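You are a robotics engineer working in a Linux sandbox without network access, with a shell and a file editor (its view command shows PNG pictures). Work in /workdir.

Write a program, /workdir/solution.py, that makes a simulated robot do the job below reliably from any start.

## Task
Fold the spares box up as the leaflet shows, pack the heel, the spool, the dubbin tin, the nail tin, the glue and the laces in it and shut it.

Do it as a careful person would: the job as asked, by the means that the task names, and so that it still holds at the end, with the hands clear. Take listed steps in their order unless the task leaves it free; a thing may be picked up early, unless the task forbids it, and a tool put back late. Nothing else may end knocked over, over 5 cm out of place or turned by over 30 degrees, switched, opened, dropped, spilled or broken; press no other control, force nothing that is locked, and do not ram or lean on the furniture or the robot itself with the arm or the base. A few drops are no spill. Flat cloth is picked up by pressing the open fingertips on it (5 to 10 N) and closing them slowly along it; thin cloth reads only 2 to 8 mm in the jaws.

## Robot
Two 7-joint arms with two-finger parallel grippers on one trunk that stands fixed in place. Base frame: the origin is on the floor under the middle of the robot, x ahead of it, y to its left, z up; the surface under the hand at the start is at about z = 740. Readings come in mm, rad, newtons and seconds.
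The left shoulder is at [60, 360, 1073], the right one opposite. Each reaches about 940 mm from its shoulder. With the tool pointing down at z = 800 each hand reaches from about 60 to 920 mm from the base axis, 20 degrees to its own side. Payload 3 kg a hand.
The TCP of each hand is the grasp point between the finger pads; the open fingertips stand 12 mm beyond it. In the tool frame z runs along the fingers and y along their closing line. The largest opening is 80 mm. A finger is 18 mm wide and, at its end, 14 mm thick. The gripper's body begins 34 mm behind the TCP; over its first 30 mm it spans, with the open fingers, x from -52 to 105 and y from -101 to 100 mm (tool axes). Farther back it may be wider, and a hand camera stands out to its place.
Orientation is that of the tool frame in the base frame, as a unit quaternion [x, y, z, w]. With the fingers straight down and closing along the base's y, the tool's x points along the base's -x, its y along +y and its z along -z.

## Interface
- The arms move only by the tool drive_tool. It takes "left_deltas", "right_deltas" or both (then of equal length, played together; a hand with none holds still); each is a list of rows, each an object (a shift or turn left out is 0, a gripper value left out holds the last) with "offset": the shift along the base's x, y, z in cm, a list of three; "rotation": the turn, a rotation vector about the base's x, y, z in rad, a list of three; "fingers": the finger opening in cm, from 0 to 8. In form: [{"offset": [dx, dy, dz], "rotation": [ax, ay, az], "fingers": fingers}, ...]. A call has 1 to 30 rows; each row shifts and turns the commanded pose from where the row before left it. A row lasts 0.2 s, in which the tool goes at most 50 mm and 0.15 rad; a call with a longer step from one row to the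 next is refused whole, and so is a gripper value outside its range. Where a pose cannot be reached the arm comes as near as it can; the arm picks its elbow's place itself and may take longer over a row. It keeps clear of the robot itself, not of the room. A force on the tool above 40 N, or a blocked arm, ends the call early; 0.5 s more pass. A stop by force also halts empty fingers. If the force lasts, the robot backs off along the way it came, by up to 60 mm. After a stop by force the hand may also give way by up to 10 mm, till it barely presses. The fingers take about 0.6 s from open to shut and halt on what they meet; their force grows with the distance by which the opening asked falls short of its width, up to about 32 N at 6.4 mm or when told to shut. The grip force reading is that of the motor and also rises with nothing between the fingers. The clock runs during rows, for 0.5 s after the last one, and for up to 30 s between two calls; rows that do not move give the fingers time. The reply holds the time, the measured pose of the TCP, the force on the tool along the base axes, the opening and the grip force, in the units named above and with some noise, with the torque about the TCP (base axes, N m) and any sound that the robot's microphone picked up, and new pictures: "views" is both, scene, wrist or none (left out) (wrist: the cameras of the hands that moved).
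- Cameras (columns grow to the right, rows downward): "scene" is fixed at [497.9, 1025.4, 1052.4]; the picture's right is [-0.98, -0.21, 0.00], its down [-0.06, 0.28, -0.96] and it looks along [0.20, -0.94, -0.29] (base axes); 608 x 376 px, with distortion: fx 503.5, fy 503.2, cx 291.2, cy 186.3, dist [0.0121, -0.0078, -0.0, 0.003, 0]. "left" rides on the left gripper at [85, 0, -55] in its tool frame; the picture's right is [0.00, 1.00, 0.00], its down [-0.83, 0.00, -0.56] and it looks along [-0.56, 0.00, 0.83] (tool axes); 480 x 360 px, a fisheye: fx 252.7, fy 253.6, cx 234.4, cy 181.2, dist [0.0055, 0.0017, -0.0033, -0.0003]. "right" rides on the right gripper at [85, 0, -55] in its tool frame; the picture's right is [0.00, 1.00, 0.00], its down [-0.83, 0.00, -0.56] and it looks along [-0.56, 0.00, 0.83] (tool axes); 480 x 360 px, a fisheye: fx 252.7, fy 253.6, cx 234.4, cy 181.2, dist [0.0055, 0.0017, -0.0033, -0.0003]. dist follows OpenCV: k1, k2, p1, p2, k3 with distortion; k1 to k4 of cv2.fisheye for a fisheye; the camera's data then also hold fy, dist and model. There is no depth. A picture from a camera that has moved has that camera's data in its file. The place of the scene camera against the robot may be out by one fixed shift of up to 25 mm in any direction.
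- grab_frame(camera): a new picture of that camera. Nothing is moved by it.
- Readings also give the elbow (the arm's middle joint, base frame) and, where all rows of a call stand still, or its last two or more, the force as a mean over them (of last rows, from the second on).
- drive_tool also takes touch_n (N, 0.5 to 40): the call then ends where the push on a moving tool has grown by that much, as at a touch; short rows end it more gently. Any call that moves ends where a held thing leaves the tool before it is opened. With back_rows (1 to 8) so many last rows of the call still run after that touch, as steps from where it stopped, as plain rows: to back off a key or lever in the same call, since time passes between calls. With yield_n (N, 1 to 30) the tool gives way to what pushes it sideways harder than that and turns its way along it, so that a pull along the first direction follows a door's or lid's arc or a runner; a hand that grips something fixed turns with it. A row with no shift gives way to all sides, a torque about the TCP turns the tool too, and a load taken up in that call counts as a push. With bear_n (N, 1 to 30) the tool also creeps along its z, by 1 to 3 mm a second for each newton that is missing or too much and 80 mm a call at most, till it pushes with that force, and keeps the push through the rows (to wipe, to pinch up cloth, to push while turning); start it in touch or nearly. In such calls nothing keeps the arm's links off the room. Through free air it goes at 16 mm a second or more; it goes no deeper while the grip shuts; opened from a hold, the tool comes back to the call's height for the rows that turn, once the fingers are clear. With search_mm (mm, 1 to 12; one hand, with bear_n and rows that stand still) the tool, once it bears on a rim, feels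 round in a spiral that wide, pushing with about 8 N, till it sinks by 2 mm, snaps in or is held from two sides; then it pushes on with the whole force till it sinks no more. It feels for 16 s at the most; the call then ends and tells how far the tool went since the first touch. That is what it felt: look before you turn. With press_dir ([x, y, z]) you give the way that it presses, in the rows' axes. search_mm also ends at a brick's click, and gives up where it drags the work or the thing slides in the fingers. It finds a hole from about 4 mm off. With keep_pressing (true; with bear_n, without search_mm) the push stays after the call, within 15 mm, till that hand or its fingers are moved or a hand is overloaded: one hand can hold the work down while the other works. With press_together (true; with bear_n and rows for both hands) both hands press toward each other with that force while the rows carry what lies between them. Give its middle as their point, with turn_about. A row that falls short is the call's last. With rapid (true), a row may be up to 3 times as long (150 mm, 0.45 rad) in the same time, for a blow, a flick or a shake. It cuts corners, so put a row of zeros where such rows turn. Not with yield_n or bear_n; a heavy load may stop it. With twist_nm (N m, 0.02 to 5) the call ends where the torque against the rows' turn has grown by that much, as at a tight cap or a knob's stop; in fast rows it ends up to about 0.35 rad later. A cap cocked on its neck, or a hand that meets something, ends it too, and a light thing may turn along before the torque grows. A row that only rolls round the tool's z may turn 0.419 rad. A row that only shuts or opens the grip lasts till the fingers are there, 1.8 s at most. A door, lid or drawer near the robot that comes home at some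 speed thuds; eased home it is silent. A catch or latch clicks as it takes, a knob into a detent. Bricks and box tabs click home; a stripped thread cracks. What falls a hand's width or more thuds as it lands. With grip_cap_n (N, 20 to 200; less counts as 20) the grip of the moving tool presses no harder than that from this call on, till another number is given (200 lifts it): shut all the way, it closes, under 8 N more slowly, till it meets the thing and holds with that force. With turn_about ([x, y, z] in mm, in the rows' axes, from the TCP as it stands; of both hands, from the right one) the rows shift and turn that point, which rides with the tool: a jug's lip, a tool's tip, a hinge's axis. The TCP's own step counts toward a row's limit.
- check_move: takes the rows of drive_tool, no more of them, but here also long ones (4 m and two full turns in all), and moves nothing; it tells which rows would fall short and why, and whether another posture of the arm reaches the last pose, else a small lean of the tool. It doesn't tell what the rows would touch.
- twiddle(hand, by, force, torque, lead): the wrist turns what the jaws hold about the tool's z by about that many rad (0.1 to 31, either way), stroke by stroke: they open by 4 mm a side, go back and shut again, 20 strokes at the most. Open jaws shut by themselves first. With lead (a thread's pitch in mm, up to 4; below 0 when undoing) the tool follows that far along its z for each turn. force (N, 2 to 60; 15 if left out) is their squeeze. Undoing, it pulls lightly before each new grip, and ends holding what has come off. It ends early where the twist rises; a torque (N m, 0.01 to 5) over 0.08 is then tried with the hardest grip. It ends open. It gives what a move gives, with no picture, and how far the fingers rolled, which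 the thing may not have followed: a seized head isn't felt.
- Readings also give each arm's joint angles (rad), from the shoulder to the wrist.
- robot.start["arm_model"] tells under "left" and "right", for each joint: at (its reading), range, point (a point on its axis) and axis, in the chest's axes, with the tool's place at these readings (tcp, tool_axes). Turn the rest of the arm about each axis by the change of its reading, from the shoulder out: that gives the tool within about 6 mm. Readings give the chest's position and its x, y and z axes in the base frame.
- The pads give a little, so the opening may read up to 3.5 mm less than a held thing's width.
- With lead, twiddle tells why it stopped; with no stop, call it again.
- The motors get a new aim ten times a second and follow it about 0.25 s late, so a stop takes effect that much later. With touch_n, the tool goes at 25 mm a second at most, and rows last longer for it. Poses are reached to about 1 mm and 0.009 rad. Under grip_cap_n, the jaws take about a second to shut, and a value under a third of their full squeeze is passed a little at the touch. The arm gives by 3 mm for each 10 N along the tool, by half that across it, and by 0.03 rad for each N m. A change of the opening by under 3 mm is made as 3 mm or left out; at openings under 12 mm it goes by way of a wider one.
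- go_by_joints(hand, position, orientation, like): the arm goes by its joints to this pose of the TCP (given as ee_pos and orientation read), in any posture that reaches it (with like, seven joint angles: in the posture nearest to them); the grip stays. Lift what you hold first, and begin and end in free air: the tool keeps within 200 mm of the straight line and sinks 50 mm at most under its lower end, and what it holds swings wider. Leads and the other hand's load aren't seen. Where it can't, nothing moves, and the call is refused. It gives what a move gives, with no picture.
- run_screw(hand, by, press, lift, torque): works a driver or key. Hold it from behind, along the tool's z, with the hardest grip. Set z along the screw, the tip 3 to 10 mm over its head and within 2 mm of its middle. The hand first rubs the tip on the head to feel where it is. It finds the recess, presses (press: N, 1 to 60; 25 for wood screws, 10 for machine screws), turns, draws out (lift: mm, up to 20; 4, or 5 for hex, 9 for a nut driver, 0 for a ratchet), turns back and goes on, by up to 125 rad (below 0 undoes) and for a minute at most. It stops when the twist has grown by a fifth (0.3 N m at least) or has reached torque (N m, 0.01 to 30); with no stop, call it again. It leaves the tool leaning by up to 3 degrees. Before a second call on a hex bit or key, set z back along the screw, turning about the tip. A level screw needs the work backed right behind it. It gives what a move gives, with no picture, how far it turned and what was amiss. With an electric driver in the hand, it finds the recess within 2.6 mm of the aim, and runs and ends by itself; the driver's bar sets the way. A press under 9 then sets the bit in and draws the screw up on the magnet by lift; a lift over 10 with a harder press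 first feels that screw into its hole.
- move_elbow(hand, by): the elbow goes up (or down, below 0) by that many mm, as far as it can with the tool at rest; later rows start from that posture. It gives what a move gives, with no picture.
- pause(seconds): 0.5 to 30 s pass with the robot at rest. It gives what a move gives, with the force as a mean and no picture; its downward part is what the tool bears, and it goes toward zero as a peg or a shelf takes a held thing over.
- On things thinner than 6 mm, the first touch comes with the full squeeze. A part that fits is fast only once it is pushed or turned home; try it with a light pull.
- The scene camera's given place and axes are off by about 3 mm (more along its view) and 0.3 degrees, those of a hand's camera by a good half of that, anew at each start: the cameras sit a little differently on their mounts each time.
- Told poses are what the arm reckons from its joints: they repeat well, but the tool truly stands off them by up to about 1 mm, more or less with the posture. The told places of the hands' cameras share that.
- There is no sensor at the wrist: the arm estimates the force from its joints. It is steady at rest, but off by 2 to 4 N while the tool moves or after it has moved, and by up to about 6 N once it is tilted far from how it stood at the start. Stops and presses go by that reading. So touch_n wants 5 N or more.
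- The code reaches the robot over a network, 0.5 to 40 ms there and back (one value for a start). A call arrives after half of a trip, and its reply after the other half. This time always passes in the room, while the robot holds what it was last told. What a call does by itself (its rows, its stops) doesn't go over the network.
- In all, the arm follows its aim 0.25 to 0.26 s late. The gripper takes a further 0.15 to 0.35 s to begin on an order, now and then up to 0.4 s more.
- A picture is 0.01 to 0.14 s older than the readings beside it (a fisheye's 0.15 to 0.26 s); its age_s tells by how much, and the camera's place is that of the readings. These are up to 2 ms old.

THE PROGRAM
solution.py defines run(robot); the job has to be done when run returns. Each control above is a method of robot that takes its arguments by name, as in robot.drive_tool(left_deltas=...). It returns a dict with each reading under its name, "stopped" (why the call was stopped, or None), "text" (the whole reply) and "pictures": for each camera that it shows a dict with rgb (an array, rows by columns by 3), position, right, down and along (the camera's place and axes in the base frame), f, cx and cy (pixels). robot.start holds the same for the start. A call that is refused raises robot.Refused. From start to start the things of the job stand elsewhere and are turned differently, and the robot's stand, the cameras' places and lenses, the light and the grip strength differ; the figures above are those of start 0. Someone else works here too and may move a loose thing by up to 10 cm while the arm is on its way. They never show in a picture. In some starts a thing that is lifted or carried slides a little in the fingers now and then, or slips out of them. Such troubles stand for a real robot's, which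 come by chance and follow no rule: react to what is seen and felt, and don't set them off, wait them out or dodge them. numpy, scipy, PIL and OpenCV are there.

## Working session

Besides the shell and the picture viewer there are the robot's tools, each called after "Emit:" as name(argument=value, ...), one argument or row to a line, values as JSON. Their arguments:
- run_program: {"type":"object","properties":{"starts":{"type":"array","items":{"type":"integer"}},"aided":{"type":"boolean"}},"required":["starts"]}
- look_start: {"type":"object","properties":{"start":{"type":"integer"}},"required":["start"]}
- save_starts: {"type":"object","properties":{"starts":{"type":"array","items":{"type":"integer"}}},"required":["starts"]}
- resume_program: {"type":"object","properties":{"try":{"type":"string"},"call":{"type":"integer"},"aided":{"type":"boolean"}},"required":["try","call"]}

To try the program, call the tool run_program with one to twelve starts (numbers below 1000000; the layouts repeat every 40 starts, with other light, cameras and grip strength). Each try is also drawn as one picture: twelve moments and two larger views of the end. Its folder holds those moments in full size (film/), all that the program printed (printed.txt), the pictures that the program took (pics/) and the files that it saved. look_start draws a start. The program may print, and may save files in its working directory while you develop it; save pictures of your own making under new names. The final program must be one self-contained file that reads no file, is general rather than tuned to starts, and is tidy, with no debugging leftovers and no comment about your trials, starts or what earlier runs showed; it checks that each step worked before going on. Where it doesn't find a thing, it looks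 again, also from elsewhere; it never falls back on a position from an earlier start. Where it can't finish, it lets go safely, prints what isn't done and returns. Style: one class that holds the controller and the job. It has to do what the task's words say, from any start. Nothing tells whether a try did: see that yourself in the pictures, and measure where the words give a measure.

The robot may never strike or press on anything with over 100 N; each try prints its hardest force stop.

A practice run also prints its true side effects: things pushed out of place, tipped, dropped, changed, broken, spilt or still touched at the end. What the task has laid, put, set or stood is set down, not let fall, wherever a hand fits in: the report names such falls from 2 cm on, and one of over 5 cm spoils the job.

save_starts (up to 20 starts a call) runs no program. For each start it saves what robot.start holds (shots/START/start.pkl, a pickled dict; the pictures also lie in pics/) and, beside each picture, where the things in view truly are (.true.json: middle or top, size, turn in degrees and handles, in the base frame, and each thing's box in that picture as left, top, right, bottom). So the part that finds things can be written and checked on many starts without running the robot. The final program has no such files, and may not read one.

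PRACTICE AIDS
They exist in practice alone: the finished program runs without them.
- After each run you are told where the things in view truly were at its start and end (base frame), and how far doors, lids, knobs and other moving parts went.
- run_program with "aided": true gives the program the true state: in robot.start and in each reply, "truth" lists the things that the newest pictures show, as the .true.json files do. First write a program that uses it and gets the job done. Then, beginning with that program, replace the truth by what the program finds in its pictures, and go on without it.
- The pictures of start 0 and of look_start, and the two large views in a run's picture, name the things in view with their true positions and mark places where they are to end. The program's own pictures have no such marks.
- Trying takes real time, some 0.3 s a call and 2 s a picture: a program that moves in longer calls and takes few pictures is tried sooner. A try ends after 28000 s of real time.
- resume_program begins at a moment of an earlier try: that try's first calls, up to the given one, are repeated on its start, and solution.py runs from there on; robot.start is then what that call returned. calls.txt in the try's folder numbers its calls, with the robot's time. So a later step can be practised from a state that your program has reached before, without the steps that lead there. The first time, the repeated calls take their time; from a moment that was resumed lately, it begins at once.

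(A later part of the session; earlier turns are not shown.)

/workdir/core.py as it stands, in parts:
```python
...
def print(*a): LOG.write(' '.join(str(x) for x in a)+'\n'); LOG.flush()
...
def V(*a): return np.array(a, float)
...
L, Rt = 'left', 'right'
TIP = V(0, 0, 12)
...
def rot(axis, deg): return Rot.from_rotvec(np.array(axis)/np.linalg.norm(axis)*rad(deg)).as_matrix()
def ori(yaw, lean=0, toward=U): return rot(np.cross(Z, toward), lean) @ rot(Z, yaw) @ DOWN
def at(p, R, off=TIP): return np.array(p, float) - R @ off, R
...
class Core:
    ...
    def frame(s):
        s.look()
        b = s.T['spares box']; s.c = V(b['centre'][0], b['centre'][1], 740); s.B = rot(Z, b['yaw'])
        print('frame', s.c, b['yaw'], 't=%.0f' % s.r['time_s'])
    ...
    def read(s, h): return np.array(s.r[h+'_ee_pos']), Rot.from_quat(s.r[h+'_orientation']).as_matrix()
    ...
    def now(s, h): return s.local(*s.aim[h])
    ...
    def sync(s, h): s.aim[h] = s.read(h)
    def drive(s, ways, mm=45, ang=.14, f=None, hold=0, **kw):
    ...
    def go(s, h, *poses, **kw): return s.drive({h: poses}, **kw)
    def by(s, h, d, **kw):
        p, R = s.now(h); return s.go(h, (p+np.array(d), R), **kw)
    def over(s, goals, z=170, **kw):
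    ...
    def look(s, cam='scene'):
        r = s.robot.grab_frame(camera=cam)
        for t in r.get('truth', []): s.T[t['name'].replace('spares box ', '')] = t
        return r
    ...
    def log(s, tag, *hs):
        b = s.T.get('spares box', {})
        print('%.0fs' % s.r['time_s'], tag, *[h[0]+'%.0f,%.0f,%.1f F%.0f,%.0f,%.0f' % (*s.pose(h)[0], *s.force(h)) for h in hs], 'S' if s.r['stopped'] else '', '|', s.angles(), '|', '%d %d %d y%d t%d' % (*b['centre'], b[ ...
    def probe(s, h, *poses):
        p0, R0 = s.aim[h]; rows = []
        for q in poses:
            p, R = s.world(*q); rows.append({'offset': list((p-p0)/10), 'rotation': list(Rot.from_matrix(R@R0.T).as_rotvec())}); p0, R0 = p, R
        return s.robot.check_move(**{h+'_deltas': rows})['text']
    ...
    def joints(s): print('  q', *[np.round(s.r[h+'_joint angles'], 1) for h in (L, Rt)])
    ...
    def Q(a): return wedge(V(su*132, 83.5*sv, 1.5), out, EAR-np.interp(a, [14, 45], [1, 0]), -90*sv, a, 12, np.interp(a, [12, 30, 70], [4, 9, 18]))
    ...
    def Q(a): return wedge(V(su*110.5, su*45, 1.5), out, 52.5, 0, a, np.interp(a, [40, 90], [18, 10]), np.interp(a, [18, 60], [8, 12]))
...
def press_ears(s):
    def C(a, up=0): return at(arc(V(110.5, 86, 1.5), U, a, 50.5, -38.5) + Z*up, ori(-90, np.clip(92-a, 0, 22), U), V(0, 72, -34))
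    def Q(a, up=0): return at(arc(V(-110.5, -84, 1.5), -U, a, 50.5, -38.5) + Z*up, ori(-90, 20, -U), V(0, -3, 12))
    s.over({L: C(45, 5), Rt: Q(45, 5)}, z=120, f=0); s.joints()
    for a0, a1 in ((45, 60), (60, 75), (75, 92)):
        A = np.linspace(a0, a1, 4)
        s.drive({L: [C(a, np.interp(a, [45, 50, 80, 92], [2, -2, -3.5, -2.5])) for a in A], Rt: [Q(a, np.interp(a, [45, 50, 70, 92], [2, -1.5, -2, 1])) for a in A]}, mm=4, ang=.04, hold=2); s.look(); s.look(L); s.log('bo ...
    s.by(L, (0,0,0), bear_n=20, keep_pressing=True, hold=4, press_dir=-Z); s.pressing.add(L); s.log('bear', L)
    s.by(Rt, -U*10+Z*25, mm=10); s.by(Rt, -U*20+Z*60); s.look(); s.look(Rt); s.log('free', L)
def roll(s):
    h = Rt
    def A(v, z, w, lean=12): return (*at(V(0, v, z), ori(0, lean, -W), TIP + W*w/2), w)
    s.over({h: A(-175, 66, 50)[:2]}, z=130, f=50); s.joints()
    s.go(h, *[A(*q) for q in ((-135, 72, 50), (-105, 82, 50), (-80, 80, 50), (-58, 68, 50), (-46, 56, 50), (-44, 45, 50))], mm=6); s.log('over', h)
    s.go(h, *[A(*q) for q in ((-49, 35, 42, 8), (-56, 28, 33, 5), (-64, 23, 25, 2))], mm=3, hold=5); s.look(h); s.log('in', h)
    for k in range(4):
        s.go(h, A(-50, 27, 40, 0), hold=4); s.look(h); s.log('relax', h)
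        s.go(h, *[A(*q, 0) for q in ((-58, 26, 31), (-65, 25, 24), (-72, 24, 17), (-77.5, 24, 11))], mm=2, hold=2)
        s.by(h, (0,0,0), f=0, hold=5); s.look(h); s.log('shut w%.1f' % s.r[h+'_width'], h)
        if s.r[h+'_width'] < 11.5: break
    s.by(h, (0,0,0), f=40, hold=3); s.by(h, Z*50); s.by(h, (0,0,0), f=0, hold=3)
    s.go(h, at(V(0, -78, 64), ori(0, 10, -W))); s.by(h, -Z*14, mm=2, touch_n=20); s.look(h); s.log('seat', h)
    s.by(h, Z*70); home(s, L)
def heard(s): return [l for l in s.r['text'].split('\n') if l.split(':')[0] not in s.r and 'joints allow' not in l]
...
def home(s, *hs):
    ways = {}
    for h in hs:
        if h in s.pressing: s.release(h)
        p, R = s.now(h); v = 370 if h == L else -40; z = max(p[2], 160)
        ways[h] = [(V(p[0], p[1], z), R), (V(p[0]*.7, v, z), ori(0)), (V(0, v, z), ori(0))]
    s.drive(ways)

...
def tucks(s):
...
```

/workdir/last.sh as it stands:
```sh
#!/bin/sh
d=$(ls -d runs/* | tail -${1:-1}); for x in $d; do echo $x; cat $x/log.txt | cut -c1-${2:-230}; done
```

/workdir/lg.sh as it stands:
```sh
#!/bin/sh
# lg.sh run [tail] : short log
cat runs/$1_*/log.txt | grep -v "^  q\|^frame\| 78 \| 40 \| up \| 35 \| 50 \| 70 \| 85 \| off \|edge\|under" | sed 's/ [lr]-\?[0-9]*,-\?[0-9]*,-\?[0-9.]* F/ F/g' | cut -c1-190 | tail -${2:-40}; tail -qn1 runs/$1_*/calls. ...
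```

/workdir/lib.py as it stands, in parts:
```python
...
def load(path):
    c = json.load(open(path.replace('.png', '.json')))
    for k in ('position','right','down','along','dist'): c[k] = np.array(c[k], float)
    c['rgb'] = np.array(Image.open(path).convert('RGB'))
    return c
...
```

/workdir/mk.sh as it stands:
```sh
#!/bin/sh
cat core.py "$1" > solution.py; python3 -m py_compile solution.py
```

View /workdir/runs/040_start30/film/11_233s.png

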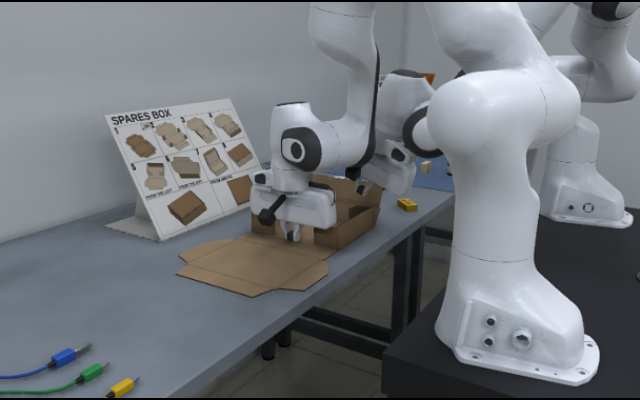

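```bash
cd /workdir && cat > e12.py <<'E'
def run(robot):
    s = Core(robot); s.c = V(519, 111, 740); s.B = rot(Z, 1); s.pressing = {L}
    p, R = s.now(Rt); print(p, s.r['right_elbow'], s.r['left_elbow'])
    for d in ((-20, 0, 60), (0, 0, 60), (0, -40, 60), (-20, -60, 10)): print(d, s.probe(Rt, (p+V(*d), R))[:400])
    try: s.by(Rt, V(-20, 0, 60))
    except Stop: pass
    print(s.r['text'][:200], '...', s.r['text'][-300:])
E
./mk.sh e12.py
```

```text
(no output)
```

Emit:
resume_program(
  try="040_start30",
  call=127,
  aided=true,
)

```text
start 30: the program ran to its end; ended at 233 s after 5 calls; force stops 0; side effects: spares box right back ear is still touched; spares box left back ear is still touched; picture: runs/041_start30/film.png
truly, at the start (base frame, mm): spares box middle [512.0, 126.0, 741.0], turned 11.0 degrees; heel middle [706.0, -129.0, 748.0], turned -102.0 degrees; spares box inside top [512.0, 127.0, 743.0], turned 11.0 degrees; spool middle [673.0, -286.0, 751.0], turned -104.0 degrees; dubbin tin middle [553.0, -304.0, 748.0], turned 21.0 degrees; nail tin middle [582.0, -145.0, 748.0], turned -157.0 degrees; glue middle [404.0, -170.0, 749.0], turned -44.0 degrees; laces middle [547.0, -221.0, 749.0], turned -9.0 degrees; spares box right side middle [648.0, 152.0, 741.0], turned to 0.0 degrees (shut 90.0, open 0.0); spares box back wall middle [491.0, 237.0, 741.0], turned to -0.0 degrees (shut 90.0, open 0.0); spares box right back ear middle [627.0, 262.0, 741.0], turned to 0.0 degrees (shut 90.0, open 0.0); spares box front wall middle [534.0, 15.0, 741.0], turned to -0.0 degrees (shut 90.0, open 0.0); spares box right front ear middle [669.0, 41.0, 741.0], turned to -0.0 degrees (shut 90.0, open 0.0); spares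 box wall top middle [539.0, -15.0, 741.0], turned to -0.0 degrees (shut 90.0, open 0.0); spares box left side middle [377.0, 100.0, 741.0], turned to 0.0 degrees (shut 90.0, open 0.0); spares box inner wall middle [545.0, -44.0, 741.0], turned to -0.0 degrees (shut 90.0, open 0.0)
truly, at the end (base frame, mm): spares box middle [519.0, 110.0, 741.0], turned 1.0 degrees; spares box inside top [519.0, 112.0, 743.0], turned 1.0 degrees; spool middle [673.0, -286.0, 751.0], turned -104.0 degrees; dubbin tin middle [553.0, -304.0, 748.0], turned 21.0 degrees; nail tin middle [582.0, -145.0, 748.0], turned -157.0 degrees; glue middle [404.0, -170.0, 749.0], turned -44.0 degrees; laces middle [547.0, -221.0, 749.0], turned -9.0 degrees; spares box back wall middle [517.0, 224.0, 741.0], turned to 0.1 degrees (shut 90.0, open 0.0); spares box left front ear middle [439.0, 25.0, 767.0], turned to 88.4 degrees (shut 90.0, open 0.0); spares box left back ear middle [437.0, 189.0, 767.0], turned to 95.4 degrees (shut 90.0, open 0.0); spares box right back ear middle [600.0, 193.0, 768.0], turned to 93.6 degrees (shut 90.0, open 0.0); spares box inner wall middle [522.0, -29.0, 808.0], turned to 3.3 degrees (shut 90.0, open 0.0); spares box wall top middle [521.0, -15.0, 782.0], turned to 15.1 degrees (shut 90.0, open 0.0); spares box left side middle [409.0, 109.0, 768.0], turned to 92.0 degrees (shut 90.0, open 0.0); spares box front wall middle [521.0, 5.0, 760.0], turned to 45.1 degrees (shut 90.0, open 0.0); spares box lid middle [516.0, 332.0, 742.0], turned to -0.1 degrees (shut 90.0, open 0.0)
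truly, parts that move: spares box right side turns from 90 (shut) to 0 (open) degrees: 0 at the start, 0 to 49.1 on the way, 49 at the end; spares box back wall turns from 90 (shut) to 0 (open) degrees: -0 at the start, -0 to 0.1 on the way, 0.1 at the end; spares box right back ear turns from 90 (shut) to 0 (open) degrees: 0 at the start, 0 to 93.6 on the way, 93.6 at the end; spares box front wall turns from 90 (shut) to 0 (open) degrees: -0 at the start, -0 to 87.8 on the way, 45.1 at the end; spares box right front ear turns from 90 (shut) to 0 (open) degrees: -0 at the start, -0 to 94.6 on the way, 86.5 at the end; spares box wall top turns from 90 (shut) to 0 (open) degrees: -0 at the start, -0 to 34.1 on the way, 15.1 at the end; spares box left side turns from 90 (shut) to 0 (open) degrees: 0 at the start, 0 to 92 on the way, 92 at the end; spares box inner wall turns from 90 (shut) to 0 (open) degrees: -0 at the start, -0 to 15.5 on the way, 3.3 at the end
```

```bash
cd /workdir && ./last.sh 1 500
```

```text
runs/041_start30
[-81.4 -85.2  88.5] [44.0, -109.0, 1281.0] [268.0, 290.1, 1314.9]
(-20, 0, 60) right hand would fall short: row 1 (row 1: the arm would meet the other arm; short by 59.0 mm and 0.0 rad; no clear posture reaches the last pose from here; it does with the tool turned by [0.349, 0.384, 0.122] rad about the base axes)
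(0, 0, 60) right hand would fall short: row 1 (row 1: the arm would meet the other arm; short by 55.0 mm and 0.0 rad; no clear posture reaches the last pose from here; it does with the tool turned by [0.349, 0.384, 0.122] rad about the base axes)
(0, -40, 60) right hand would fall short: row 1 (row 1: the arm would meet the other arm; short by 62.0 mm and 0.0 rad; another posture of the arm reaches the last pose)
(-20, -60, 10) every row is in reach
  SHORT right 59 [1.911, 0.698, -0.932, 2.332, 0.909, 0.29, 1.836] []
time_s: 232.9
left_ee_pos: [516.9, 197.1, 758.0]
left_orientation: [0.702, 0.712, -0.002, 0.003]
left_ft_force: [-4.0, 2.4, 19.8]
left_still pressing with: 20
left_wrist_torque: [-0.29, -0.33, 0.05]
l ... f reach, approached as far as the arm can: row 1 (row 1: the arm would meet the other arm; short by 28.0 mm and 0.0 rad)
right joints allow a turn about the tool's z of: [0.349, -0.873]
chest position: [-0.4, -0.1, 1072.9]
chest axes: [[1.0, 0.0, 0.0005], [0.0, 1.0, 0.0001], [-0.0005, -0.0001, 1.0]]
```

```bash
cd /workdir
sed -i 's/ori(-90, 20, -U), V(0, -3, 12))/ori(90, 20, -U), V(0, 3, 12))/' core.py; grep -n " 219\.[0-9] s" runs/040_start30/calls.txt | cut -c1-80
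cat > e12.py <<'E'
def run(robot):
    s = Core(robot); s.frame(); s.pressing = {L}
    try:
        press_ears(s); s.frame(); roll(s); s.frame()
        tucks(s)
    except Stop: pass
E
./mk.sh e12.py
```

```text
115:115 219.6 s drive_tool
```

Emit:
resume_program(
  try="040_start30",
  call=114,
  aided=true,
)

```text
start 30: the program ran to its end; ended at 222 s after 3 calls; force stops 0; side effects: none; picture: runs/042_start30/film.png
truly, at the start (base frame, mm): spares box middle [512.0, 126.0, 741.0], turned 11.0 degrees; heel middle [706.0, -129.0, 748.0], turned -102.0 degrees; spares box inside top [512.0, 127.0, 743.0], turned 11.0 degrees; spool middle [673.0, -286.0, 751.0], turned -104.0 degrees; dubbin tin middle [553.0, -304.0, 748.0], turned 21.0 degrees; nail tin middle [582.0, -145.0, 748.0], turned -157.0 degrees; glue middle [404.0, -170.0, 749.0], turned -44.0 degrees; laces middle [547.0, -221.0, 749.0], turned -9.0 degrees; spares box right side middle [648.0, 152.0, 741.0], turned to 0.0 degrees (shut 90.0, open 0.0); spares box back wall middle [491.0, 237.0, 741.0], turned to -0.0 degrees (shut 90.0, open 0.0); spares box right back ear middle [627.0, 262.0, 741.0], turned to 0.0 degrees (shut 90.0, open 0.0); spares box front wall middle [534.0, 15.0, 741.0], turned to -0.0 degrees (shut 90.0, open 0.0); spares box right front ear middle [669.0, 41.0, 741.0], turned to -0.0 degrees (shut 90.0, open 0.0); spares box wall top middle [539.0, -15.0, 741.0], turned to -0.0 degrees (shut 90.0, open 0.0); spares box left side middle [377.0, 100.0, 741.0], turned to 0.0 degrees (shut 90.0, open 0.0); spares box inner wall middle [545.0, -44.0, 741.0], turned to -0.0 degrees (shut 90.0, open 0.0)
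truly, at the end (base frame, mm): spares box middle [519.0, 111.0, 741.0], turned 1.0 degrees; heel middle [706.0, -129.0, 748.0], turned -102.0 degrees; spares box inside top [519.0, 113.0, 743.0], turned 1.0 degrees; spool middle [673.0, -286.0, 751.0], turned -104.0 degrees; dubbin tin middle [553.0, -304.0, 748.0], turned 21.0 degrees; nail tin middle [582.0, -145.0, 748.0], turned -157.0 degrees; glue middle [404.0, -170.0, 749.0], turned -44.0 degrees; laces middle [547.0, -221.0, 749.0], turned -9.0 degrees; spares box inner wall middle [520.0, -26.0, 810.0], turned to 3.3 degrees (shut 90.0, open 0.0); spares box wall top middle [520.0, -13.0, 783.0], turned to 15.2 degrees (shut 90.0, open 0.0); spares box right back ear middle [625.0, 194.0, 781.0], turned to 92.8 degrees (shut 90.0, open 0.0); spares box back wall middle [518.0, 224.0, 741.0], turned to -0.0 degrees (shut 90.0, open 0.0); spares box front wall middle [520.0, 6.0, 761.0], turned to 47.0 degrees (shut 90.0, open 0.0); spares box left front ear middle [412.0, 25.0, 781.0], turned to 86.3 degrees (shut 90.0, open 0.0); spares box right side middle [648.0, 112.0, 762.0], turned to 49.0 degrees (shut 90.0, open 0.0); spares box left back ear middle [411.0, 190.0, 781.0], turned to 95.4 degrees (shut 90.0, open 0.0)
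truly, parts that move: spares box right side turns from 90 (shut) to 0 (open) degrees: 0 at the start, 0 to 49.1 on the way, 49 at the end; spares box back wall turns from 90 (shut) to 0 (open) degrees: -0 at the start, -0 to 0.1 on the way, -0 at the end; spares box right back ear turns from 90 (shut) to 0 (open) degrees: 0 at the start, 0 to 92.9 on the way, 92.8 at the end; spares box front wall turns from 90 (shut) to 0 (open) degrees: -0 at the start, -0 to 87.8 on the way, 47 at the end; spares box right front ear turns from 90 (shut) to 0 (open) degrees: -0 at the start, -0 to 94.6 on the way, 86.5 at the end; spares box wall top turns from 90 (shut) to 0 (open) degrees: -0 at the start, -0 to 34.1 on the way, 15.2 at the end; spares box left side turns from 90 (shut) to 0 (open) degrees: 0 at the start, 0 to 48.7 on the way, 48.7 at the end; spares box inner wall turns from 90 (shut) to 0 (open) degrees: -0 at the start, -0 to 15.5 on the way, 3.3 at the end
```

```bash
cd /workdir && ./lg.sh 042 45
```

```text
  SHORT left 65 [0.145, 0.314, 0.187, 2.262, 0.337, 0.658, -1.522] []
117 222.4 s drive_tool
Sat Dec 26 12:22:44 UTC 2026
```

```bash
cd /workdir && cat > e13.py <<'E'
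import json
def run(robot):
    s = Core(robot); rng = np.random.default_rng(int(s.r['left_ee_pos'][0])); out = []
    s.c = V(480, 60, 900)
    for i in range(14):
        try:
            s.drive({L: [(V(0, 280, 120), ori(0))], Rt: [(V(0, -280, 120), ori(0))]})
            pl = V(rng.uniform(-40, 60), rng.uniform(0, 120), 90); 
            s.go(L, (pl, ori(rng.choice([0, -90, -45]), rng.uniform(0, 20), rot(Z, rng.uniform(0, 120)) @ U)))
            for j in range(6):
                d = rot(Z, rng.uniform(-170, -40)) @ U; R = ori(rng.choice([0, 90, 45, -60]), rng.uniform(0, 20), rot(Z, rng.uniform(-50, 50)) @ d)
                q = pl + Z*rng.uniform(-40, 70); far = q + d*300; far[0] = max(far[0], -150); far[1] = min(far[1], pl[1]-260)
                s.go(Rt, (s.now(Rt)[0] - W*50, s.now(Rt)[1]), (far, R))
                lo, hi = 0., .75; why = ''
                for k in range(6):
                    t = (lo+hi)/2; txt = s.probe(Rt, (far + (q-far)*t, R))
                    if 'in reach' in txt and 'short' not in txt: lo = t
                    else: hi = t; why = txt
                r = s.go(Rt, (far + (q-far)*lo, R), touch_n=10, mm=20)
                out.append(dict(l=r['left_joint angles'], r=r['right_joint angles'], why=why[:110], stop=r['stopped'], lo=lo))
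                s.go(Rt, (far, R))
        except Stop:
            for h in (L, Rt): s.sync(h)
        json.dump(out, open('meet.json', 'w'))
    json.dump(robot.start['arm_model'], open('model.json', 'w'))
E
./mk.sh e13.py
```

```text
(no output)
```

Emit:
run_program(
  starts=[20],
)

```text
start 20: the program ran to its end; ended at 762 s after 511 calls; force stops 0; side effects: none; picture: runs/043_start20/film.png
truly, at the start (base frame, mm): spares box middle [645.0, 107.0, 741.0], turned -8.0 degrees; heel middle [835.0, -292.0, 748.0], turned 89.0 degrees; spares box inside top [645.0, 109.0, 743.0], turned -8.0 degrees; spool middle [630.0, -179.0, 751.0], turned 96.0 degrees; dubbin tin middle [699.0, -207.0, 748.0], turned -157.0 degrees; nail tin middle [899.0, -376.0, 748.0], turned 111.0 degrees; glue middle [671.0, -334.0, 749.0], turned -151.0 degrees; laces middle [574.0, -322.0, 749.0], turned 61.0 degrees; spares box back wall middle [661.0, 219.0, 741.0], turned to -0.0 degrees (shut 90.0, open 0.0); spares box inner wall middle [620.0, -63.0, 741.0], turned to -0.0 degrees (shut 90.0, open 0.0); spares box right side middle [782.0, 87.0, 741.0], turned to 0.0 degrees (shut 90.0, open 0.0); spares box front wall middle [628.0, -5.0, 741.0], turned to -0.0 degrees (shut 90.0, open 0.0); spares box left side middle [508.0, 127.0, 741.0], turned to 0.0 degrees (shut 90.0, open 0.0); spares box wall top middle [624.0, -34.0, 741.0], turned to -0.0 degrees (shut 90.0, open 0.0); spares box right back ear middle [798.0, 199.0, 741.0], turned to 0.0 degrees (shut 90.0, open 0.0); spares box left back ear middle [525.0, 239.0, 741.0], turned to 0.0 degrees (shut 90.0, open 0.0)
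truly, at the end (base frame, mm): spares box middle [645.0, 107.0, 741.0], turned -8.0 degrees; heel middle [835.0, -292.0, 748.0], turned 89.0 degrees; spares box inside top [645.0, 109.0, 743.0], turned -8.0 degrees; spool middle [630.0, -179.0, 751.0], turned 96.0 degrees; dubbin tin middle [699.0, -207.0, 748.0], turned -157.0 degrees; nail tin middle [899.0, -376.0, 748.0], turned 111.0 degrees; glue middle [671.0, -334.0, 749.0], turned -151.0 degrees; laces middle [574.0, -322.0, 749.0], turned 61.0 degrees; spares box left lid wing middle [551.0, 348.0, 741.0], turned to 0.0 degrees (shut 90.0, open 0.0); spares box left back ear middle [525.0, 239.0, 741.0], turned to 0.0 degrees (shut 90.0, open 0.0); spares box lid middle [677.0, 326.0, 741.0], turned to 0.0 degrees (shut 90.0, open 0.0); spares box inner wall middle [620.0, -63.0, 741.0], turned to -0.0 degrees (shut 90.0, open 0.0); spares box lid flap middle [692.0, 429.0, 741.0], turned to 0.0 degrees (shut 90.0, open 0.0); spares box back wall middle [661.0, 219.0, 741.0], turned to -0.0 degrees (shut 90.0, open 0.0); spares box left side middle [508.0, 127.0, 741.0], turned to 0.0 degrees (shut 90.0, open 0.0); spares box wall top middle [624.0, -34.0, 741.0], turned to -0.0 degrees (shut 90.0, open 0.0)
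truly, parts that move: spares box back wall turns from 90 (shut) to 0 (open) degrees: -0 at the start, -0 to -0 on the way, -0 at the end; spares box inner wall turns from 90 (shut) to 0 (open) degrees: -0 at the start, -0 to -0 on the way, -0 at the end; spares box right side turns from 90 (shut) to 0 (open) degrees: 0 at the start, 0 to 0 on the way, 0 at the end; spares box front wall turns from 90 (shut) to 0 (open) degrees: -0 at the start, -0 to -0 on the way, -0 at the end; spares box left side turns from 90 (shut) to 0 (open) degrees: 0 at the start, 0 to 0 on the way, 0 at the end; spares box wall top turns from 90 (shut) to 0 (open) degrees: -0 at the start, -0 to -0 on the way, -0 at the end; spares box right back ear turns from 90 (shut) to 0 (open) degrees: 0 at the start, 0 to 0 on the way, 0 at the end; spares box left back ear turns from 90 (shut) to 0 (open) degrees: 0 at the start, 0 to 0 on the way, 0 at the end
```

```bash
cd /workdir && python3 - <<'E'
import json,collections
d=json.load(open('runs/043_start20/meet.json')); print(len(d))
print(collections.Counter((x['why'][40:85], bool(x['stop'])) for x in d).most_common(8))
E
grep -c SHORT runs/043_start20/log.txt
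```

```text
53
[(('', True), 18), (('1: the arm would meet the other arm; short by', True), 15), (('1: the arm would meet the other arm; short by', False), 13), (('', False), 7)]
7
```

```bash
cd /workdir && cat > arm.py <<'E'
import numpy as np, json
from scipy.spatial.transform import Rotation as Rot
M = json.load(open('/workdir/runs/043_start20/model.json'))
def fk(h, q):
    m = M[h]; P = np.array(m['point'], float); A = np.array(m['axis'], float); t = np.array(m['tcp'], float); R = np.array(m['tool_axes'], float).T
    for i in range(7):
        r = Rot.from_rotvec(A[i]/np.linalg.norm(A[i])*(q[i]-m['at'][i])).as_matrix(); o = P[i].copy()
        P[i+1:] = (P[i+1:]-o) @ r.T + o; A[i+1:] = A[i+1:] @ r.T; t = r @ (t-o) + o; R = r @ R
    return P + (0, 0, 1073), A, t + (0, 0, 1073), R
def seg(a, b, c, d):
    s = np.linspace(0, 1, 15)[:, None]; X = a+(b-a)*s; Y = c+(d-c)*s
    return np.linalg.norm(X[:, None]-Y[None], axis=2).min()
def parts(h, q):
    P, A, t, R = fk(h, q); z = R[:, 2]
    return dict(fore=(P[3], P[4]), upper=(P[0], P[3]), j7=(t-z*207, t-z*100), j7top=(t-z*207, t-z*260), w=(P[4], P[4]), w6=(P[4]-A[5]*70, P[4]+A[5]*70), l6=(P[4], t-z*207), bulge=(t-z*130+R[:, 1]*60,)*2, hand=(t-z*70-R[:, 1]*70, t-z*70+R[:, 1]*70))
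if __name__ == '__main__':
    d = json.load(open('/workdir/runs/043_start20/meet.json'))
    keys = [('j7','j7'),('j7top','j7top'),('w','w'),('w','j7'),('j7','w'),('fore','fore'),('fore','j7top'),('j7top','fore'),('bulge','j7'),('j7','bulge'),('hand','j7'),('j7','hand'),('hand','hand')]
    print(' '.join('%9s' % (a[:5]+'-'+b[:3]) for a, b in keys))
    for want in (1, 0):
        rows = []
        for x in d:
            if ('meet' in x['why'] and not x['stop']) == want:
                a, b = parts('left', x['l']), parts('right', x['r']); rows.append([seg(*a[i], *b[j]) for i, j in keys])
        for r in rows if want else [np.min(rows, 0)]: print(' '.join('%9.0f' % v for v in r))
        print()
    print([x['stop'][:90] for x in d if x['stop']][:3])
E
python3 arm.py
```

```text
    j7-j7 j7top-j7t       w-w      w-j7      j7-w  fore-for  fore-j7t j7top-for  bulge-j7    j7-bul   hand-j7    j7-han  hand-han
      132       146       235       162       232       235       166       232       190        95        87        83        62
      152       195       241       174       269       241       182       272       212       122        92        97        65
      165       200       291       252       233       291       280       231       140       190       156       154       129
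      135       141       228       164       225       228       168       224       169       128       136       124        85
      127       143       222       164       221       222       164       225       166       122       112       126        72
      145       155       245       168       242       245       169       242       182        99       135        87        59
      150       187       260       207       239       260       240       237       210       126       111       105        80
      141       152       243       164       239       243       171       238       197       177       102       124        60
      150       187       256       172       268       256       189       268       177       124       160       104       121
      156       178       253       173       261       253       173       266       202       159       128       156       100
      148       173       259       172       258       259       175       259       188       152       132       139        89
      140       151       230       164       235       230       165       235       179        94       127        88        52
      121       156       262       186       235       262       202       235       137       102       134        85        79

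      102       117       233       152       186       233       164       188        91        88        71        84        55

['stopped in row 10 (right hand): the force on the tool changed by as much as was asked (han', 'stopped in row 10 (right hand): the force on the tool changed by as much as was asked (han', 'stopped in row 11 (right hand): the force on the tool changed by as much as was asked (han']
```

```bash
cd /workdir && python3 - <<'E'
from arm import *
d = json.load(open('/workdir/runs/043_start20/meet.json'))
def pts(h,q):
    P,A,t,R=fk(h,q); z=R[:,2]; x=R[:,0]; y=R[:,1]
    return dict(fore=(P[3],P[4]), j7=(t-z*250,t-z*110), w6=(P[4]-A[5]*60,P[4]+A[5]*60), l6=(P[4],t-z*207), bulge=(t-z*135+y*55,)*2, hand=(t-z*70-y*75,t-z*70+y*75), cam=(t-z*62+x*92,)*2)
rad=dict(fore=60,j7=48,w6=55,l6=55,bulge=35,hand=35,cam=22)
def clear(ql,qr):
    a,b=pts('left',ql),pts('right',qr)
    return sorted((round(seg(*a[i],*b[j])-rad[i]-rad[j]),i,j) for i in a for j in b if not (i in('hand','cam') and j in ('hand','cam')))
for x in d:
    if 'meet' in x['why'] and not x['stop']: print(clear(x['l'],x['r'])[:3])
print(sorted(clear(x['l'],x['r'])[0] for x in d if not ('meet' in x['why'] and not x['stop']))[:8])
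E
```

```text
[(0, 'j7', 'hand'), (7, 'w6', 'l6'), (8, 'hand', 'j7')]
[(12, 'hand', 'j7'), (12, 'j7', 'hand'), (12, 'w6', 'l6')]
[(-8, 'bulge', 'cam'), (-3, 'j7', 'cam'), (19, 'l6', 'cam')]
[(-10, 'w6', 'bulge'), (12, 'w6', 'l6'), (15, 'w6', 'j7')]
[(7, 'w6', 'l6'), (12, 'w6', 'j7'), (17, 'hand', 'bulge')]
[(-1, 'w6', 'bulge'), (4, 'j7', 'hand'), (7, 'w6', 'l6')]
[(12, 'w6', 'hand'), (21, 'j7', 'hand'), (30, 'l6', 'hand')]
[(11, 'w6', 'j7'), (12, 'w6', 'l6'), (19, 'w6', 'bulge')]
[(15, 'w6', 'j7'), (16, 'w6', 'cam'), (19, 'j7', 'hand')]
[(7, 'w6', 'l6'), (12, 'w6', 'j7'), (39, 'w6', 'bulge')]
[(8, 'w6', 'bulge'), (9, 'w6', 'l6'), (14, 'w6', 'j7')]
[(3, 'w6', 'l6'), (4, 'w6', 'bulge'), (6, 'j7', 'hand')]
[(2, 'j7', 'hand'), (7, 'w6', 'bulge'), (17, 'w6', 'hand')]
[(-14, 'hand', 'j7'), (-11, 'hand', 'j7'), (-10, 'j7', 'cam'), (-10, 'j7', 'cam'), (-9, 'hand', 'bulge'), (-8, 'j7', 'cam'), (-4, 'j7', 'cam'), (-3, 'w6', 'bulge')]
```

```bash
cd /workdir && cat >> arm.py <<'E'
def pts(h,q):
    P,A,t,R=fk(h,q); z=R[:,2]; x=R[:,0]; y=R[:,1]
    return dict(fore=(P[3],P[4]), j7=(t-z*250,t-z*110), w6=(P[4]-A[5]*60,P[4]+A[5]*60), l6=(P[4],t-z*207), bulge=(t-z*135+y*55,)*2, hand=(t-z*70-y*75,t-z*70+y*75), cam=(t-z*62+x*92,)*2)
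RAD=dict(fore=60,j7=48,w6=55,l6=55,bulge=35,hand=35,cam=22)
def clear(ql,qr):
    a,b=pts('left',ql),pts('right',qr)
    return sorted((round(seg(*a[i],*b[j])-RAD[i]-RAD[j]),i,j) for i in a for j in b)
E
python3 - <<'E'
s=open('core.py').read()
s=s.replace("    s.over({L: C(45, 5), Rt: Q(45, 5)}, z=120, f=0); s.joints()","    s.over({L: C(45, 5)}, z=120, f=0); s.over({Rt: at(V(-100, -220, 150), ori(0))}); s.over({Rt: at(V(-130, -220, 150), ori(90))}); s.over({Rt: Q(45, 5)}, z=120, f=0); s.joints()")
open('core.py','w').write(s)
E
./mk.sh e12.py
```

```text
(no output)
```

Emit:
resume_program(
  try="040_start30",
  call=114,
  aided=true,
)

```text
start 30: the program ran to its end; ended at 429 s after 143 calls; force stops 0; side effects: none; picture: runs/044_start30/film.png
truly, at the start (base frame, mm): spares box middle [512.0, 126.0, 741.0], turned 11.0 degrees; heel middle [706.0, -129.0, 748.0], turned -102.0 degrees; spares box inside top [512.0, 127.0, 743.0], turned 11.0 degrees; spool middle [673.0, -286.0, 751.0], turned -104.0 degrees; dubbin tin middle [553.0, -304.0, 748.0], turned 21.0 degrees; nail tin middle [582.0, -145.0, 748.0], turned -157.0 degrees; glue middle [404.0, -170.0, 749.0], turned -44.0 degrees; laces middle [547.0, -221.0, 749.0], turned -9.0 degrees; spares box right side middle [648.0, 152.0, 741.0], turned to 0.0 degrees (shut 90.0, open 0.0); spares box back wall middle [491.0, 237.0, 741.0], turned to -0.0 degrees (shut 90.0, open 0.0); spares box right back ear middle [627.0, 262.0, 741.0], turned to 0.0 degrees (shut 90.0, open 0.0); spares box front wall middle [534.0, 15.0, 741.0], turned to -0.0 degrees (shut 90.0, open 0.0); spares box right front ear middle [669.0, 41.0, 741.0], turned to -0.0 degrees (shut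 90.0, open 0.0); spares box wall top middle [539.0, -15.0, 741.0], turned to -0.0 degrees (shut 90.0, open 0.0); spares box left side middle [377.0, 100.0, 741.0], turned to 0.0 degrees (shut 90.0, open 0.0); spares box inner wall middle [545.0, -44.0, 741.0], turned to -0.0 degrees (shut 90.0, open 0.0)
truly, at the end (base frame, mm): spares box middle [524.0, 41.0, 742.0], turned 1.0 degrees; heel middle [706.0, -129.0, 748.0], turned -102.0 degrees; spares box inside top [524.0, 43.0, 743.0], turned 1.0 degrees; spool middle [673.0, -286.0, 751.0], turned -104.0 degrees; dubbin tin middle [553.0, -304.0, 748.0], turned 21.0 degrees; nail tin middle [582.0, -145.0, 748.0], turned -157.0 degrees; glue middle [404.0, -170.0, 749.0], turned -44.0 degrees; laces middle [547.0, -221.0, 749.0], turned -9.0 degrees; spares box inner wall middle [526.0, -67.0, 774.0], turned to 77.7 degrees (shut 90.0, open 0.0); spares box wall top middle [526.0, -93.0, 768.0], turned to 69.9 degrees (shut 90.0, open 0.0); spares box front wall middle [526.0, -70.0, 753.0], turned to 26.0 degrees (shut 90.0, open 0.0); spares box lid flap middle [518.0, 366.0, 742.0], turned to 0.1 degrees (shut 90.0, open 0.0); spares box left front ear middle [416.0, -42.0, 781.0], turned to 94.1 degrees (shut 90.0, open 0.0); spares box right front ear middle [634.0, -38.0, 781.0], turned to 94.1 degrees (shut 90.0, open 0.0); spares box left side middle [394.0, 39.0, 761.0], turned to 46.1 degrees (shut 90.0, open 0.0); spares box right side middle [654.0, 43.0, 761.0], turned to 46.1 degrees (shut 90.0, open 0.0)
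truly, parts that move: spares box right side turns from 90 (shut) to 0 (open) degrees: 0 at the start, 0 to 91 on the way, 46.1 at the end; spares box back wall turns from 90 (shut) to 0 (open) degrees: -0 at the start, -0.1 to 0.3 on the way, -0 at the end; spares box right back ear turns from 90 (shut) to 0 (open) degrees: 0 at the start, 0 to 96.1 on the way, 94.3 at the end; spares box front wall turns from 90 (shut) to 0 (open) degrees: -0 at the start, -0 to 90.2 on the way, 26 at the end; spares box right front ear turns from 90 (shut) to 0 (open) degrees: -0 at the start, -0 to 94.1 on the way, 94.1 at the end; spares box wall top turns from 90 (shut) to 0 (open) degrees: -0 at the start, -0 to 97.5 on the way, 69.9 at the end; spares box left side turns from 90 (shut) to 0 (open) degrees: 0 at the start, 0 to 92 on the way, 46.1 at the end; spares box inner wall turns from 90 (shut) to 0 (open) degrees: -0 at the start, -0 to 105 on the way, 77.7 at the end
```

```bash
cd /workdir && ./lg.sh 044 45
```

```text
233s both F2,-1,2 F-2,-0,7  | FW=47 IW=3 LBE=95 LFE=87 LS=64 RBE=93 RFE=86 RS=49 WT=15 | 519 111 741 y1 t0 
235s both F2,-1,4 F-3,-1,4  | FW=47 IW=3 LBE=95 LFE=87 LS=79 RBE=93 RFE=86 RS=49 WT=15 | 519 111 741 y1 t0 
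238s both F0,-0,7 F-5,-1,9  | FW=46 IW=3 LBE=95 LFE=88 LS=92 RBE=92 RFE=86 RS=49 WT=15 | 519 111 741 y1 t0 
240s bear F-2,1,19  | FW=46 IW=3 LBE=95 LFE=88 LS=92 RBE=92 RFE=86 RS=49 WT=15 | 519 111 741 y1 t0 
242s free F-5,1,22  | FW=46 IW=3 LBE=96 LFE=88 LS=92 RBE=93 RFE=86 RS=91 WT=15 | 519 111 741 y1 t0 
253s over F1,-4,8  | FW=90 IW=35 LBE=96 LFE=90 LS=92 RBE=94 RFE=90 RS=91 WT=71 | 520 111 741 y1 t0 
256s in F-2,-0,7  | FW=89 IW=52 LBE=96 LFE=90 LS=92 RBE=94 RFE=90 RS=91 WT=98 | 520 110 741 y1 t0 
258s relax F-1,-1,3  | FW=88 IW=39 LBE=95 LFE=90 LS=92 RBE=94 RFE=90 RS=91 WT=94 | 520 110 741 y1 t0 
262s shut w18.4 F0,4,9  | FW=89 IW=65 LBE=96 LFE=90 LS=92 RBE=94 RFE=90 RS=91 WT=96 | 521 110 741 y1 t0 
264s relax F-1,-1,3  | FW=88 IW=48 LBE=96 LFE=90 LS=92 RBE=94 RFE=90 RS=91 WT=87 | 521 110 741 y1 t0 
269s shut w18.6 F-0,4,1  | FW=89 IW=72 LBE=96 LFE=90 LS=92 RBE=94 RFE=90 RS=91 WT=91 | 521 110 742 y1 t0 
270s relax F-3,-0,2  | FW=90 IW=52 LBE=97 LFE=90 LS=92 RBE=95 RFE=90 RS=91 WT=83 | 521 111 741 y1 t0 
274s shut w15.6 F2,4,6  | FW=89 IW=85 LBE=97 LFE=90 LS=92 RBE=95 RFE=90 RS=91 WT=81 | 522 111 741 y1 t0 
276s relax F-1,-2,2  | FW=87 IW=60 LBE=97 LFE=90 LS=92 RBE=95 RFE=90 RS=91 WT=77 | 522 111 741 y1 t0 
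281s shut w13.2 F2,2,6  | FW=90 IW=98 LBE=98 LFE=90 LS=91 RBE=96 RFE=90 RS=91 WT=73 | 522 112 741 y1 t0 
289s seat F-6,-4,16  | FW=90 IW=104 LBE=98 LFE=90 LS=91 RBE=96 RFE=90 RS=91 WT=71 | 522 112 741 y1 t0 
298s pinch w0.0 F1,-1,4  | FW=21 IW=81 LBE=96 LFE=92 LS=53 RBE=95 RFE=92 RS=53 WT=78 | 521 139 742 y2 t0 
301s dragged F-0,-0,3  | FW=20 IW=85 LBE=96 LFE=90 LS=53 RBE=95 RFE=90 RS=52 WT=75 | 524 30 742 y1 t0 
304s tilted F-0,-2,1  | FW=15 IW=80 LBE=96 LFE=87 LS=48 RBE=95 RFE=87 RS=48 WT=71 | 524 28 742 y1 t0 
312s down F-1,-2,2 F-2,1,-0  | FW=20 IW=82 LBE=96 LFE=90 LS=48 RBE=95 RFE=90 RS=48 WT=77 | 523 32 742 y1 t0 
316s lift F-1,-1,-2  | FW=20 IW=83 LBE=96 LFE=90 LS=48 RBE=95 RFE=90 RS=48 WT=76 | 523 32 742 y1 t0 
320s lift F-1,1,-2  | FW=20 IW=83 LBE=96 LFE=90 LS=48 RBE=95 RFE=90 RS=48 WT=76 | 523 32 742 y1 t0 
323s held F-1,1,-2  | FW=20 IW=83 LBE=96 LFE=90 LS=48 RBE=95 RFE=90 RS=48 WT=76 | 523 32 742 y1 t0 
330s rest  | FW=20 IW=83 LBE=96 LFE=90 LS=48 RBE=95 RFE=90 RS=48 WT=76 | 523 32 742 y1 t0 
385s 172 F1,-2,1  | FW=25 IW=78 LBE=95 LFE=94 LS=47 RBE=94 RFE=93 RS=47 WT=71 | 523 41 742 y1 t0 
392s rest  | FW=25 IW=78 LBE=95 LFE=94 LS=46 RBE=94 RFE=93 RS=46 WT=71 | 523 41 742 y1 t0 
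410s held F-3,-6,17 F-2,-1,-1  | FW=26 IW=78 LBE=95 LFE=94 LS=46 RBE=94 RFE=94 RS=46 WT=71 | 524 41 741 y1 t0 
416s 172 F1,-0,0  | FW=26 IW=78 LBE=95 LFE=94 LS=46 RBE=94 RFE=94 RS=46 WT=71 | 524 41 741 y1 t0 
424s rest  | FW=26 IW=78 LBE=95 LFE=94 LS=46 RBE=94 RFE=94 RS=46 WT=71 | 524 41 742 y1 t0 
429s end  | FW=26 IW=78 LBE=95 LFE=94 LS=46 RBE=94 RFE=94 RS=46 WT=71 | 524 41 742 y1 t0 
257 429.1 s grab_frame
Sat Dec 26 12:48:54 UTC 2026
```

```bash
cd /workdir
grep -n " 24[12]\.[0-9] s" runs/044_start30/calls.txt | cut -c1-60
python3 - <<'E'
s=open('core.py').read()
i=s.index("    s.go(h, *[A(*q) for q in ((-135, 72, 50)"); j=s.index("    s.by(h, (0,0,0), f=40, hold=3); s.by(h, Z*50)")
s=s[:i]+"""    s.go(h, *[A(*q) for q in ((-135, 72, 50), (-105, 84, 50), (-80, 86, 50), (-56, 76, 50, 10), (-42, 60, 50, 6), (-39, 44, 50, 2))], mm=6); s.look(h); s.log('over', h)
    s.go(h, *[A(*q, 0) for q in ((-45.3, 30, 43.5), (-53.5, 22, 35), (-60, 18, 28.5))], mm=3, hold=5); s.look(h); s.log('in', h)
    def B(w, lean): return (*at(V(0, -88.5, 17.5), ori(0, lean, -W), TIP - W*w/2), w)
    for k in range(3):
        for q in ((22, 2), (17, 5), (12, 8), (9, 10)):
            s.go(h, B(*q), mm=1.5, ang=.02, hold=2); s.look(h); s.log('%s w%.1f' % (q, s.r[h+'_width']), h)
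        s.by(h, (0,0,0), f=0, hold=5); s.look(h); s.log('shut w%.1f' % s.r[h+'_width'], h)
        if s.r[h+'_width'] < 12.5:
            s.go(h, B(9, 0)[:2], ang=.03, hold=2); s.look(h); s.log('level w%.1f' % s.r[h+'_width'], h)
            if s.r[h+'_width'] < 10.5: break
        s.go(h, B(28, 0), hold=4); s.look(h); s.log('relax', h)
"""+s[j:]
s=s.replace("    s.by(h, Z*70); home(s, L)","    s.by(h, Z*70); home(s, L); s.look(); s.log('alone')\n    if s.T['front wall']['now'] < 80: raise Stop")
open('core.py','w').write(s)
E
cat > e12.py <<'E'
def run(robot):
    s = Core(robot); s.frame(); s.pressing = {L}; s.show = 'wall|lid|back ear'
    try:
        roll(s); s.frame()
        tucks(s)
    except Stop: pass
E
./mk.sh e12.py
```

```text
131:131 241.0 s drive_tool
132:132 241.9 s drive_tool
133:133 241.9 s grab_frame
134:134 241.9 s grab_frame
135:135 241.9 s grab_frame
```

Emit:
resume_program(
  try="044_start30",
  call=135,
  aided=true,
)

```text
start 30: the program ran to its end; ended at 300 s after 52 calls; force stops 0; side effects: none; picture: runs/045_start30/film.png
truly, at the start (base frame, mm): spares box middle [512.0, 126.0, 741.0], turned 11.0 degrees; heel middle [706.0, -129.0, 748.0], turned -102.0 degrees; spares box inside top [512.0, 127.0, 743.0], turned 11.0 degrees; spool middle [673.0, -286.0, 751.0], turned -104.0 degrees; dubbin tin middle [553.0, -304.0, 748.0], turned 21.0 degrees; nail tin middle [582.0, -145.0, 748.0], turned -157.0 degrees; glue middle [404.0, -170.0, 749.0], turned -44.0 degrees; laces middle [547.0, -221.0, 749.0], turned -9.0 degrees; spares box right side middle [648.0, 152.0, 741.0], turned to 0.0 degrees (shut 90.0, open 0.0); spares box back wall middle [491.0, 237.0, 741.0], turned to -0.0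 degrees (shut 90.0, open 0.0); spares box right back ear middle [627.0, 262.0, 741.0], turned to 0.0 degrees (shut 90.0, open 0.0); spares box front wall middle [534.0, 15.0, 741.0], turned to -0.0 degrees (shut 90.0, open 0.0); spares box right front ear middle [669.0, 41.0, 741.0], turned to -0.0 degrees (shut 90.0, open 0.0); spares box wall top middle [539.0, -15.0, 741.0], turned to -0.0 degrees (shut 90.0, open 0.0); spares box left side middle [377.0, 100.0, 741.0], turned to 0.0 degrees (shut 90.0, open 0.0); spares box inner wall middle [545.0, -44.0, 741.0], turned to -0.0 degrees (shut 90.0, open 0.0)
truly, at the end (base frame, mm): spares box middle [521.0, 109.0, 741.0], turned 1.0 degrees; heel middle [706.0, -129.0, 748.0], turned -102.0 degrees; spares box inside top [521.0, 111.0, 743.0], turned 1.0 degrees; spool middle [673.0, -286.0, 751.0], turned -104.0 degrees; dubbin tin middle [553.0, -304.0, 748.0], turned 21.0 degrees; nail tin middle [582.0, -145.0, 748.0], turned -157.0 degrees; glue middle [404.0, -170.0, 749.0], turned -44.0 degrees; laces middle [547.0, -221.0, 749.0], turned -9.0 degrees; spares box inner wall middle [522.0, 9.0, 801.0], turned to 52.0 degrees (shut 90.0, open 0.0); spares box wall top middle [522.0, -13.0, 784.0], turned to 47.7 degrees (shut 90.0, open 0.0); spares box front wall middle [522.0, 5.0, 761.0], turned to 47.3 degrees (shut 90.0, open 0.0); spares box left front ear middle [420.0, 24.0, 780.0], turned to 88.4 degrees (shut 90.0, open 0.0); spares box right front ear middle [623.0, 27.0, 780.0], turned to 88.5 degrees (shut 90.0, open 0.0); spares box lid flap middle [517.0, 434.0, 742.0], turned to 0.0 degrees (shut 90.0, open 0.0); spares box left side middle [395.0, 108.0, 764.0], turned to 56.9 degrees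 (shut 90.0, open 0.0); spares box right side middle [647.0, 111.0, 764.0], turned to 56.8 degrees (shut 90.0, open 0.0)
truly, parts that move: spares box right side turns from 90 (shut) to 0 (open) degrees: 0 at the start, 0 to 91.4 on the way, 56.8 at the end; spares box back wall turns from 90 (shut) to 0 (open) degrees: -0 at the start, -0 to 0.3 on the way, 0 at the end; spares box right back ear turns from 90 (shut) to 0 (open) degrees: 0 at the start, 0 to 94.4 on the way, 91.4 at the end; spares box front wall turns from 90 (shut) to 0 (open) degrees: -0 at the start, -0 to 90.4 on the way, 47.3 at the end; spares box right front ear turns from 90 (shut) to 0 (open) degrees: -0 at the start, -0 to 90 on the way, 88.5 at the end; spares box wall top turns from 90 (shut) to 0 (open) degrees: -0 at the start, -0 to 98.1 on the way, 47.7 at the end; spares box left side turns from 90 (shut) to 0 (open) degrees: 0 at the start, 0 to 92 on the way, 56.9 at the end; spares box inner wall turns from 90 (shut) to 0 (open) degrees: -0 at the start, -0 to 100.7 on the way, 52 at the end
```

```bash
cd /workdir && ./lg.sh 045 45
```

```text
254s over F1,-4,6  | FW=90 IW=35 LBE=96 RBE=94 WT=71 | 520 110 741 y1 t0 
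258s in F-2,-3,7  | FW=90 IW=52 LBE=96 RBE=94 WT=98 | 520 111 741 y1 t0 
260s (22, 2) w23.0 F1,2,5  | FW=90 IW=60 LBE=96 RBE=94 WT=98 | 520 111 741 y1 t0 
261s (17, 5) w20.8 F3,6,1  | FW=89 IW=63 LBE=96 RBE=94 WT=96 | 520 110 741 y1 t0 
263s (12, 8) w17.8 F1,4,1  | FW=89 IW=79 LBE=96 RBE=94 WT=86 | 520 110 741 y1 t0 
264s (9, 10) w15.6 F-1,5,6  | FW=89 IW=89 LBE=96 RBE=93 WT=79 | 520 110 741 y1 t0 
266s shut w15.4 F-1,5,4  | FW=89 IW=90 LBE=96 RBE=93 WT=78 | 520 110 741 y1 t0 
268s relax F-2,-3,2  | FW=88 IW=77 LBE=96 RBE=92 WT=78 | 521 110 741 y1 t0 
  STOP stopped in row 4 (right hand): the held thing left the tool; the commanded pose is now the measured one
269s (22, 2) w21.6 F0,-2,0 S | FW=89 IW=80 LBE=96 RBE=93 WT=82 | 521 110 742 y1 t0 
271s (17, 5) w18.4 F-1,2,0  | FW=89 IW=84 LBE=96 RBE=93 WT=82 | 521 110 741 y1 t0 
272s (12, 8) w15.4 F-1,5,0  | FW=89 IW=94 LBE=96 RBE=93 WT=76 | 521 110 741 y1 t0 
274s (9, 10) w14.4 F0,7,0  | FW=89 IW=99 LBE=96 RBE=93 WT=73 | 521 109 741 y1 t0 
276s shut w14.0 F0,7,0  | FW=89 IW=100 LBE=96 RBE=92 WT=73 | 521 109 741 y1 t0 
278s relax F0,-3,1  | FW=89 IW=100 LBE=96 RBE=92 WT=73 | 521 109 741 y1 t0 
  STOP stopped in row 5 (right hand): the held thing left the tool; the commanded pose is now the measured one
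280s (22, 2) w22.6 F-0,-2,0 S | FW=90 IW=89 LBE=96 RBE=92 WT=72 | 521 109 741 y1 t0 
281s (17, 5) w17.6 F-0,-1,0  | FW=89 IW=93 LBE=96 RBE=92 WT=75 | 521 110 742 y1 t0 
283s (12, 8) w14.6 F1,2,1  | FW=89 IW=98 LBE=96 RBE=92 WT=74 | 521 110 742 y1 t0 
284s (9, 10) w14.2 F1,6,0  | FW=89 IW=100 LBE=96 RBE=92 WT=72 | 521 109 741 y1 t0 
286s shut w14.0 F1,6,0  | FW=89 IW=101 LBE=96 RBE=92 WT=72 | 521 109 741 y1 t0 
287s relax F-0,-5,0  | FW=89 IW=101 LBE=96 RBE=91 WT=72 | 521 109 741 y1 t0 
294s seat F-4,-4,16  | FW=50 IW=62 LBE=99 RBE=93 WT=59 | 521 109 741 y1 t0 
300s alone  | FW=47 IW=52 LBE=96 RBE=91 WT=48 | 521 109 741 y1 t0 
187 300.1 s grab_frame
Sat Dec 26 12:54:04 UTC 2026
```

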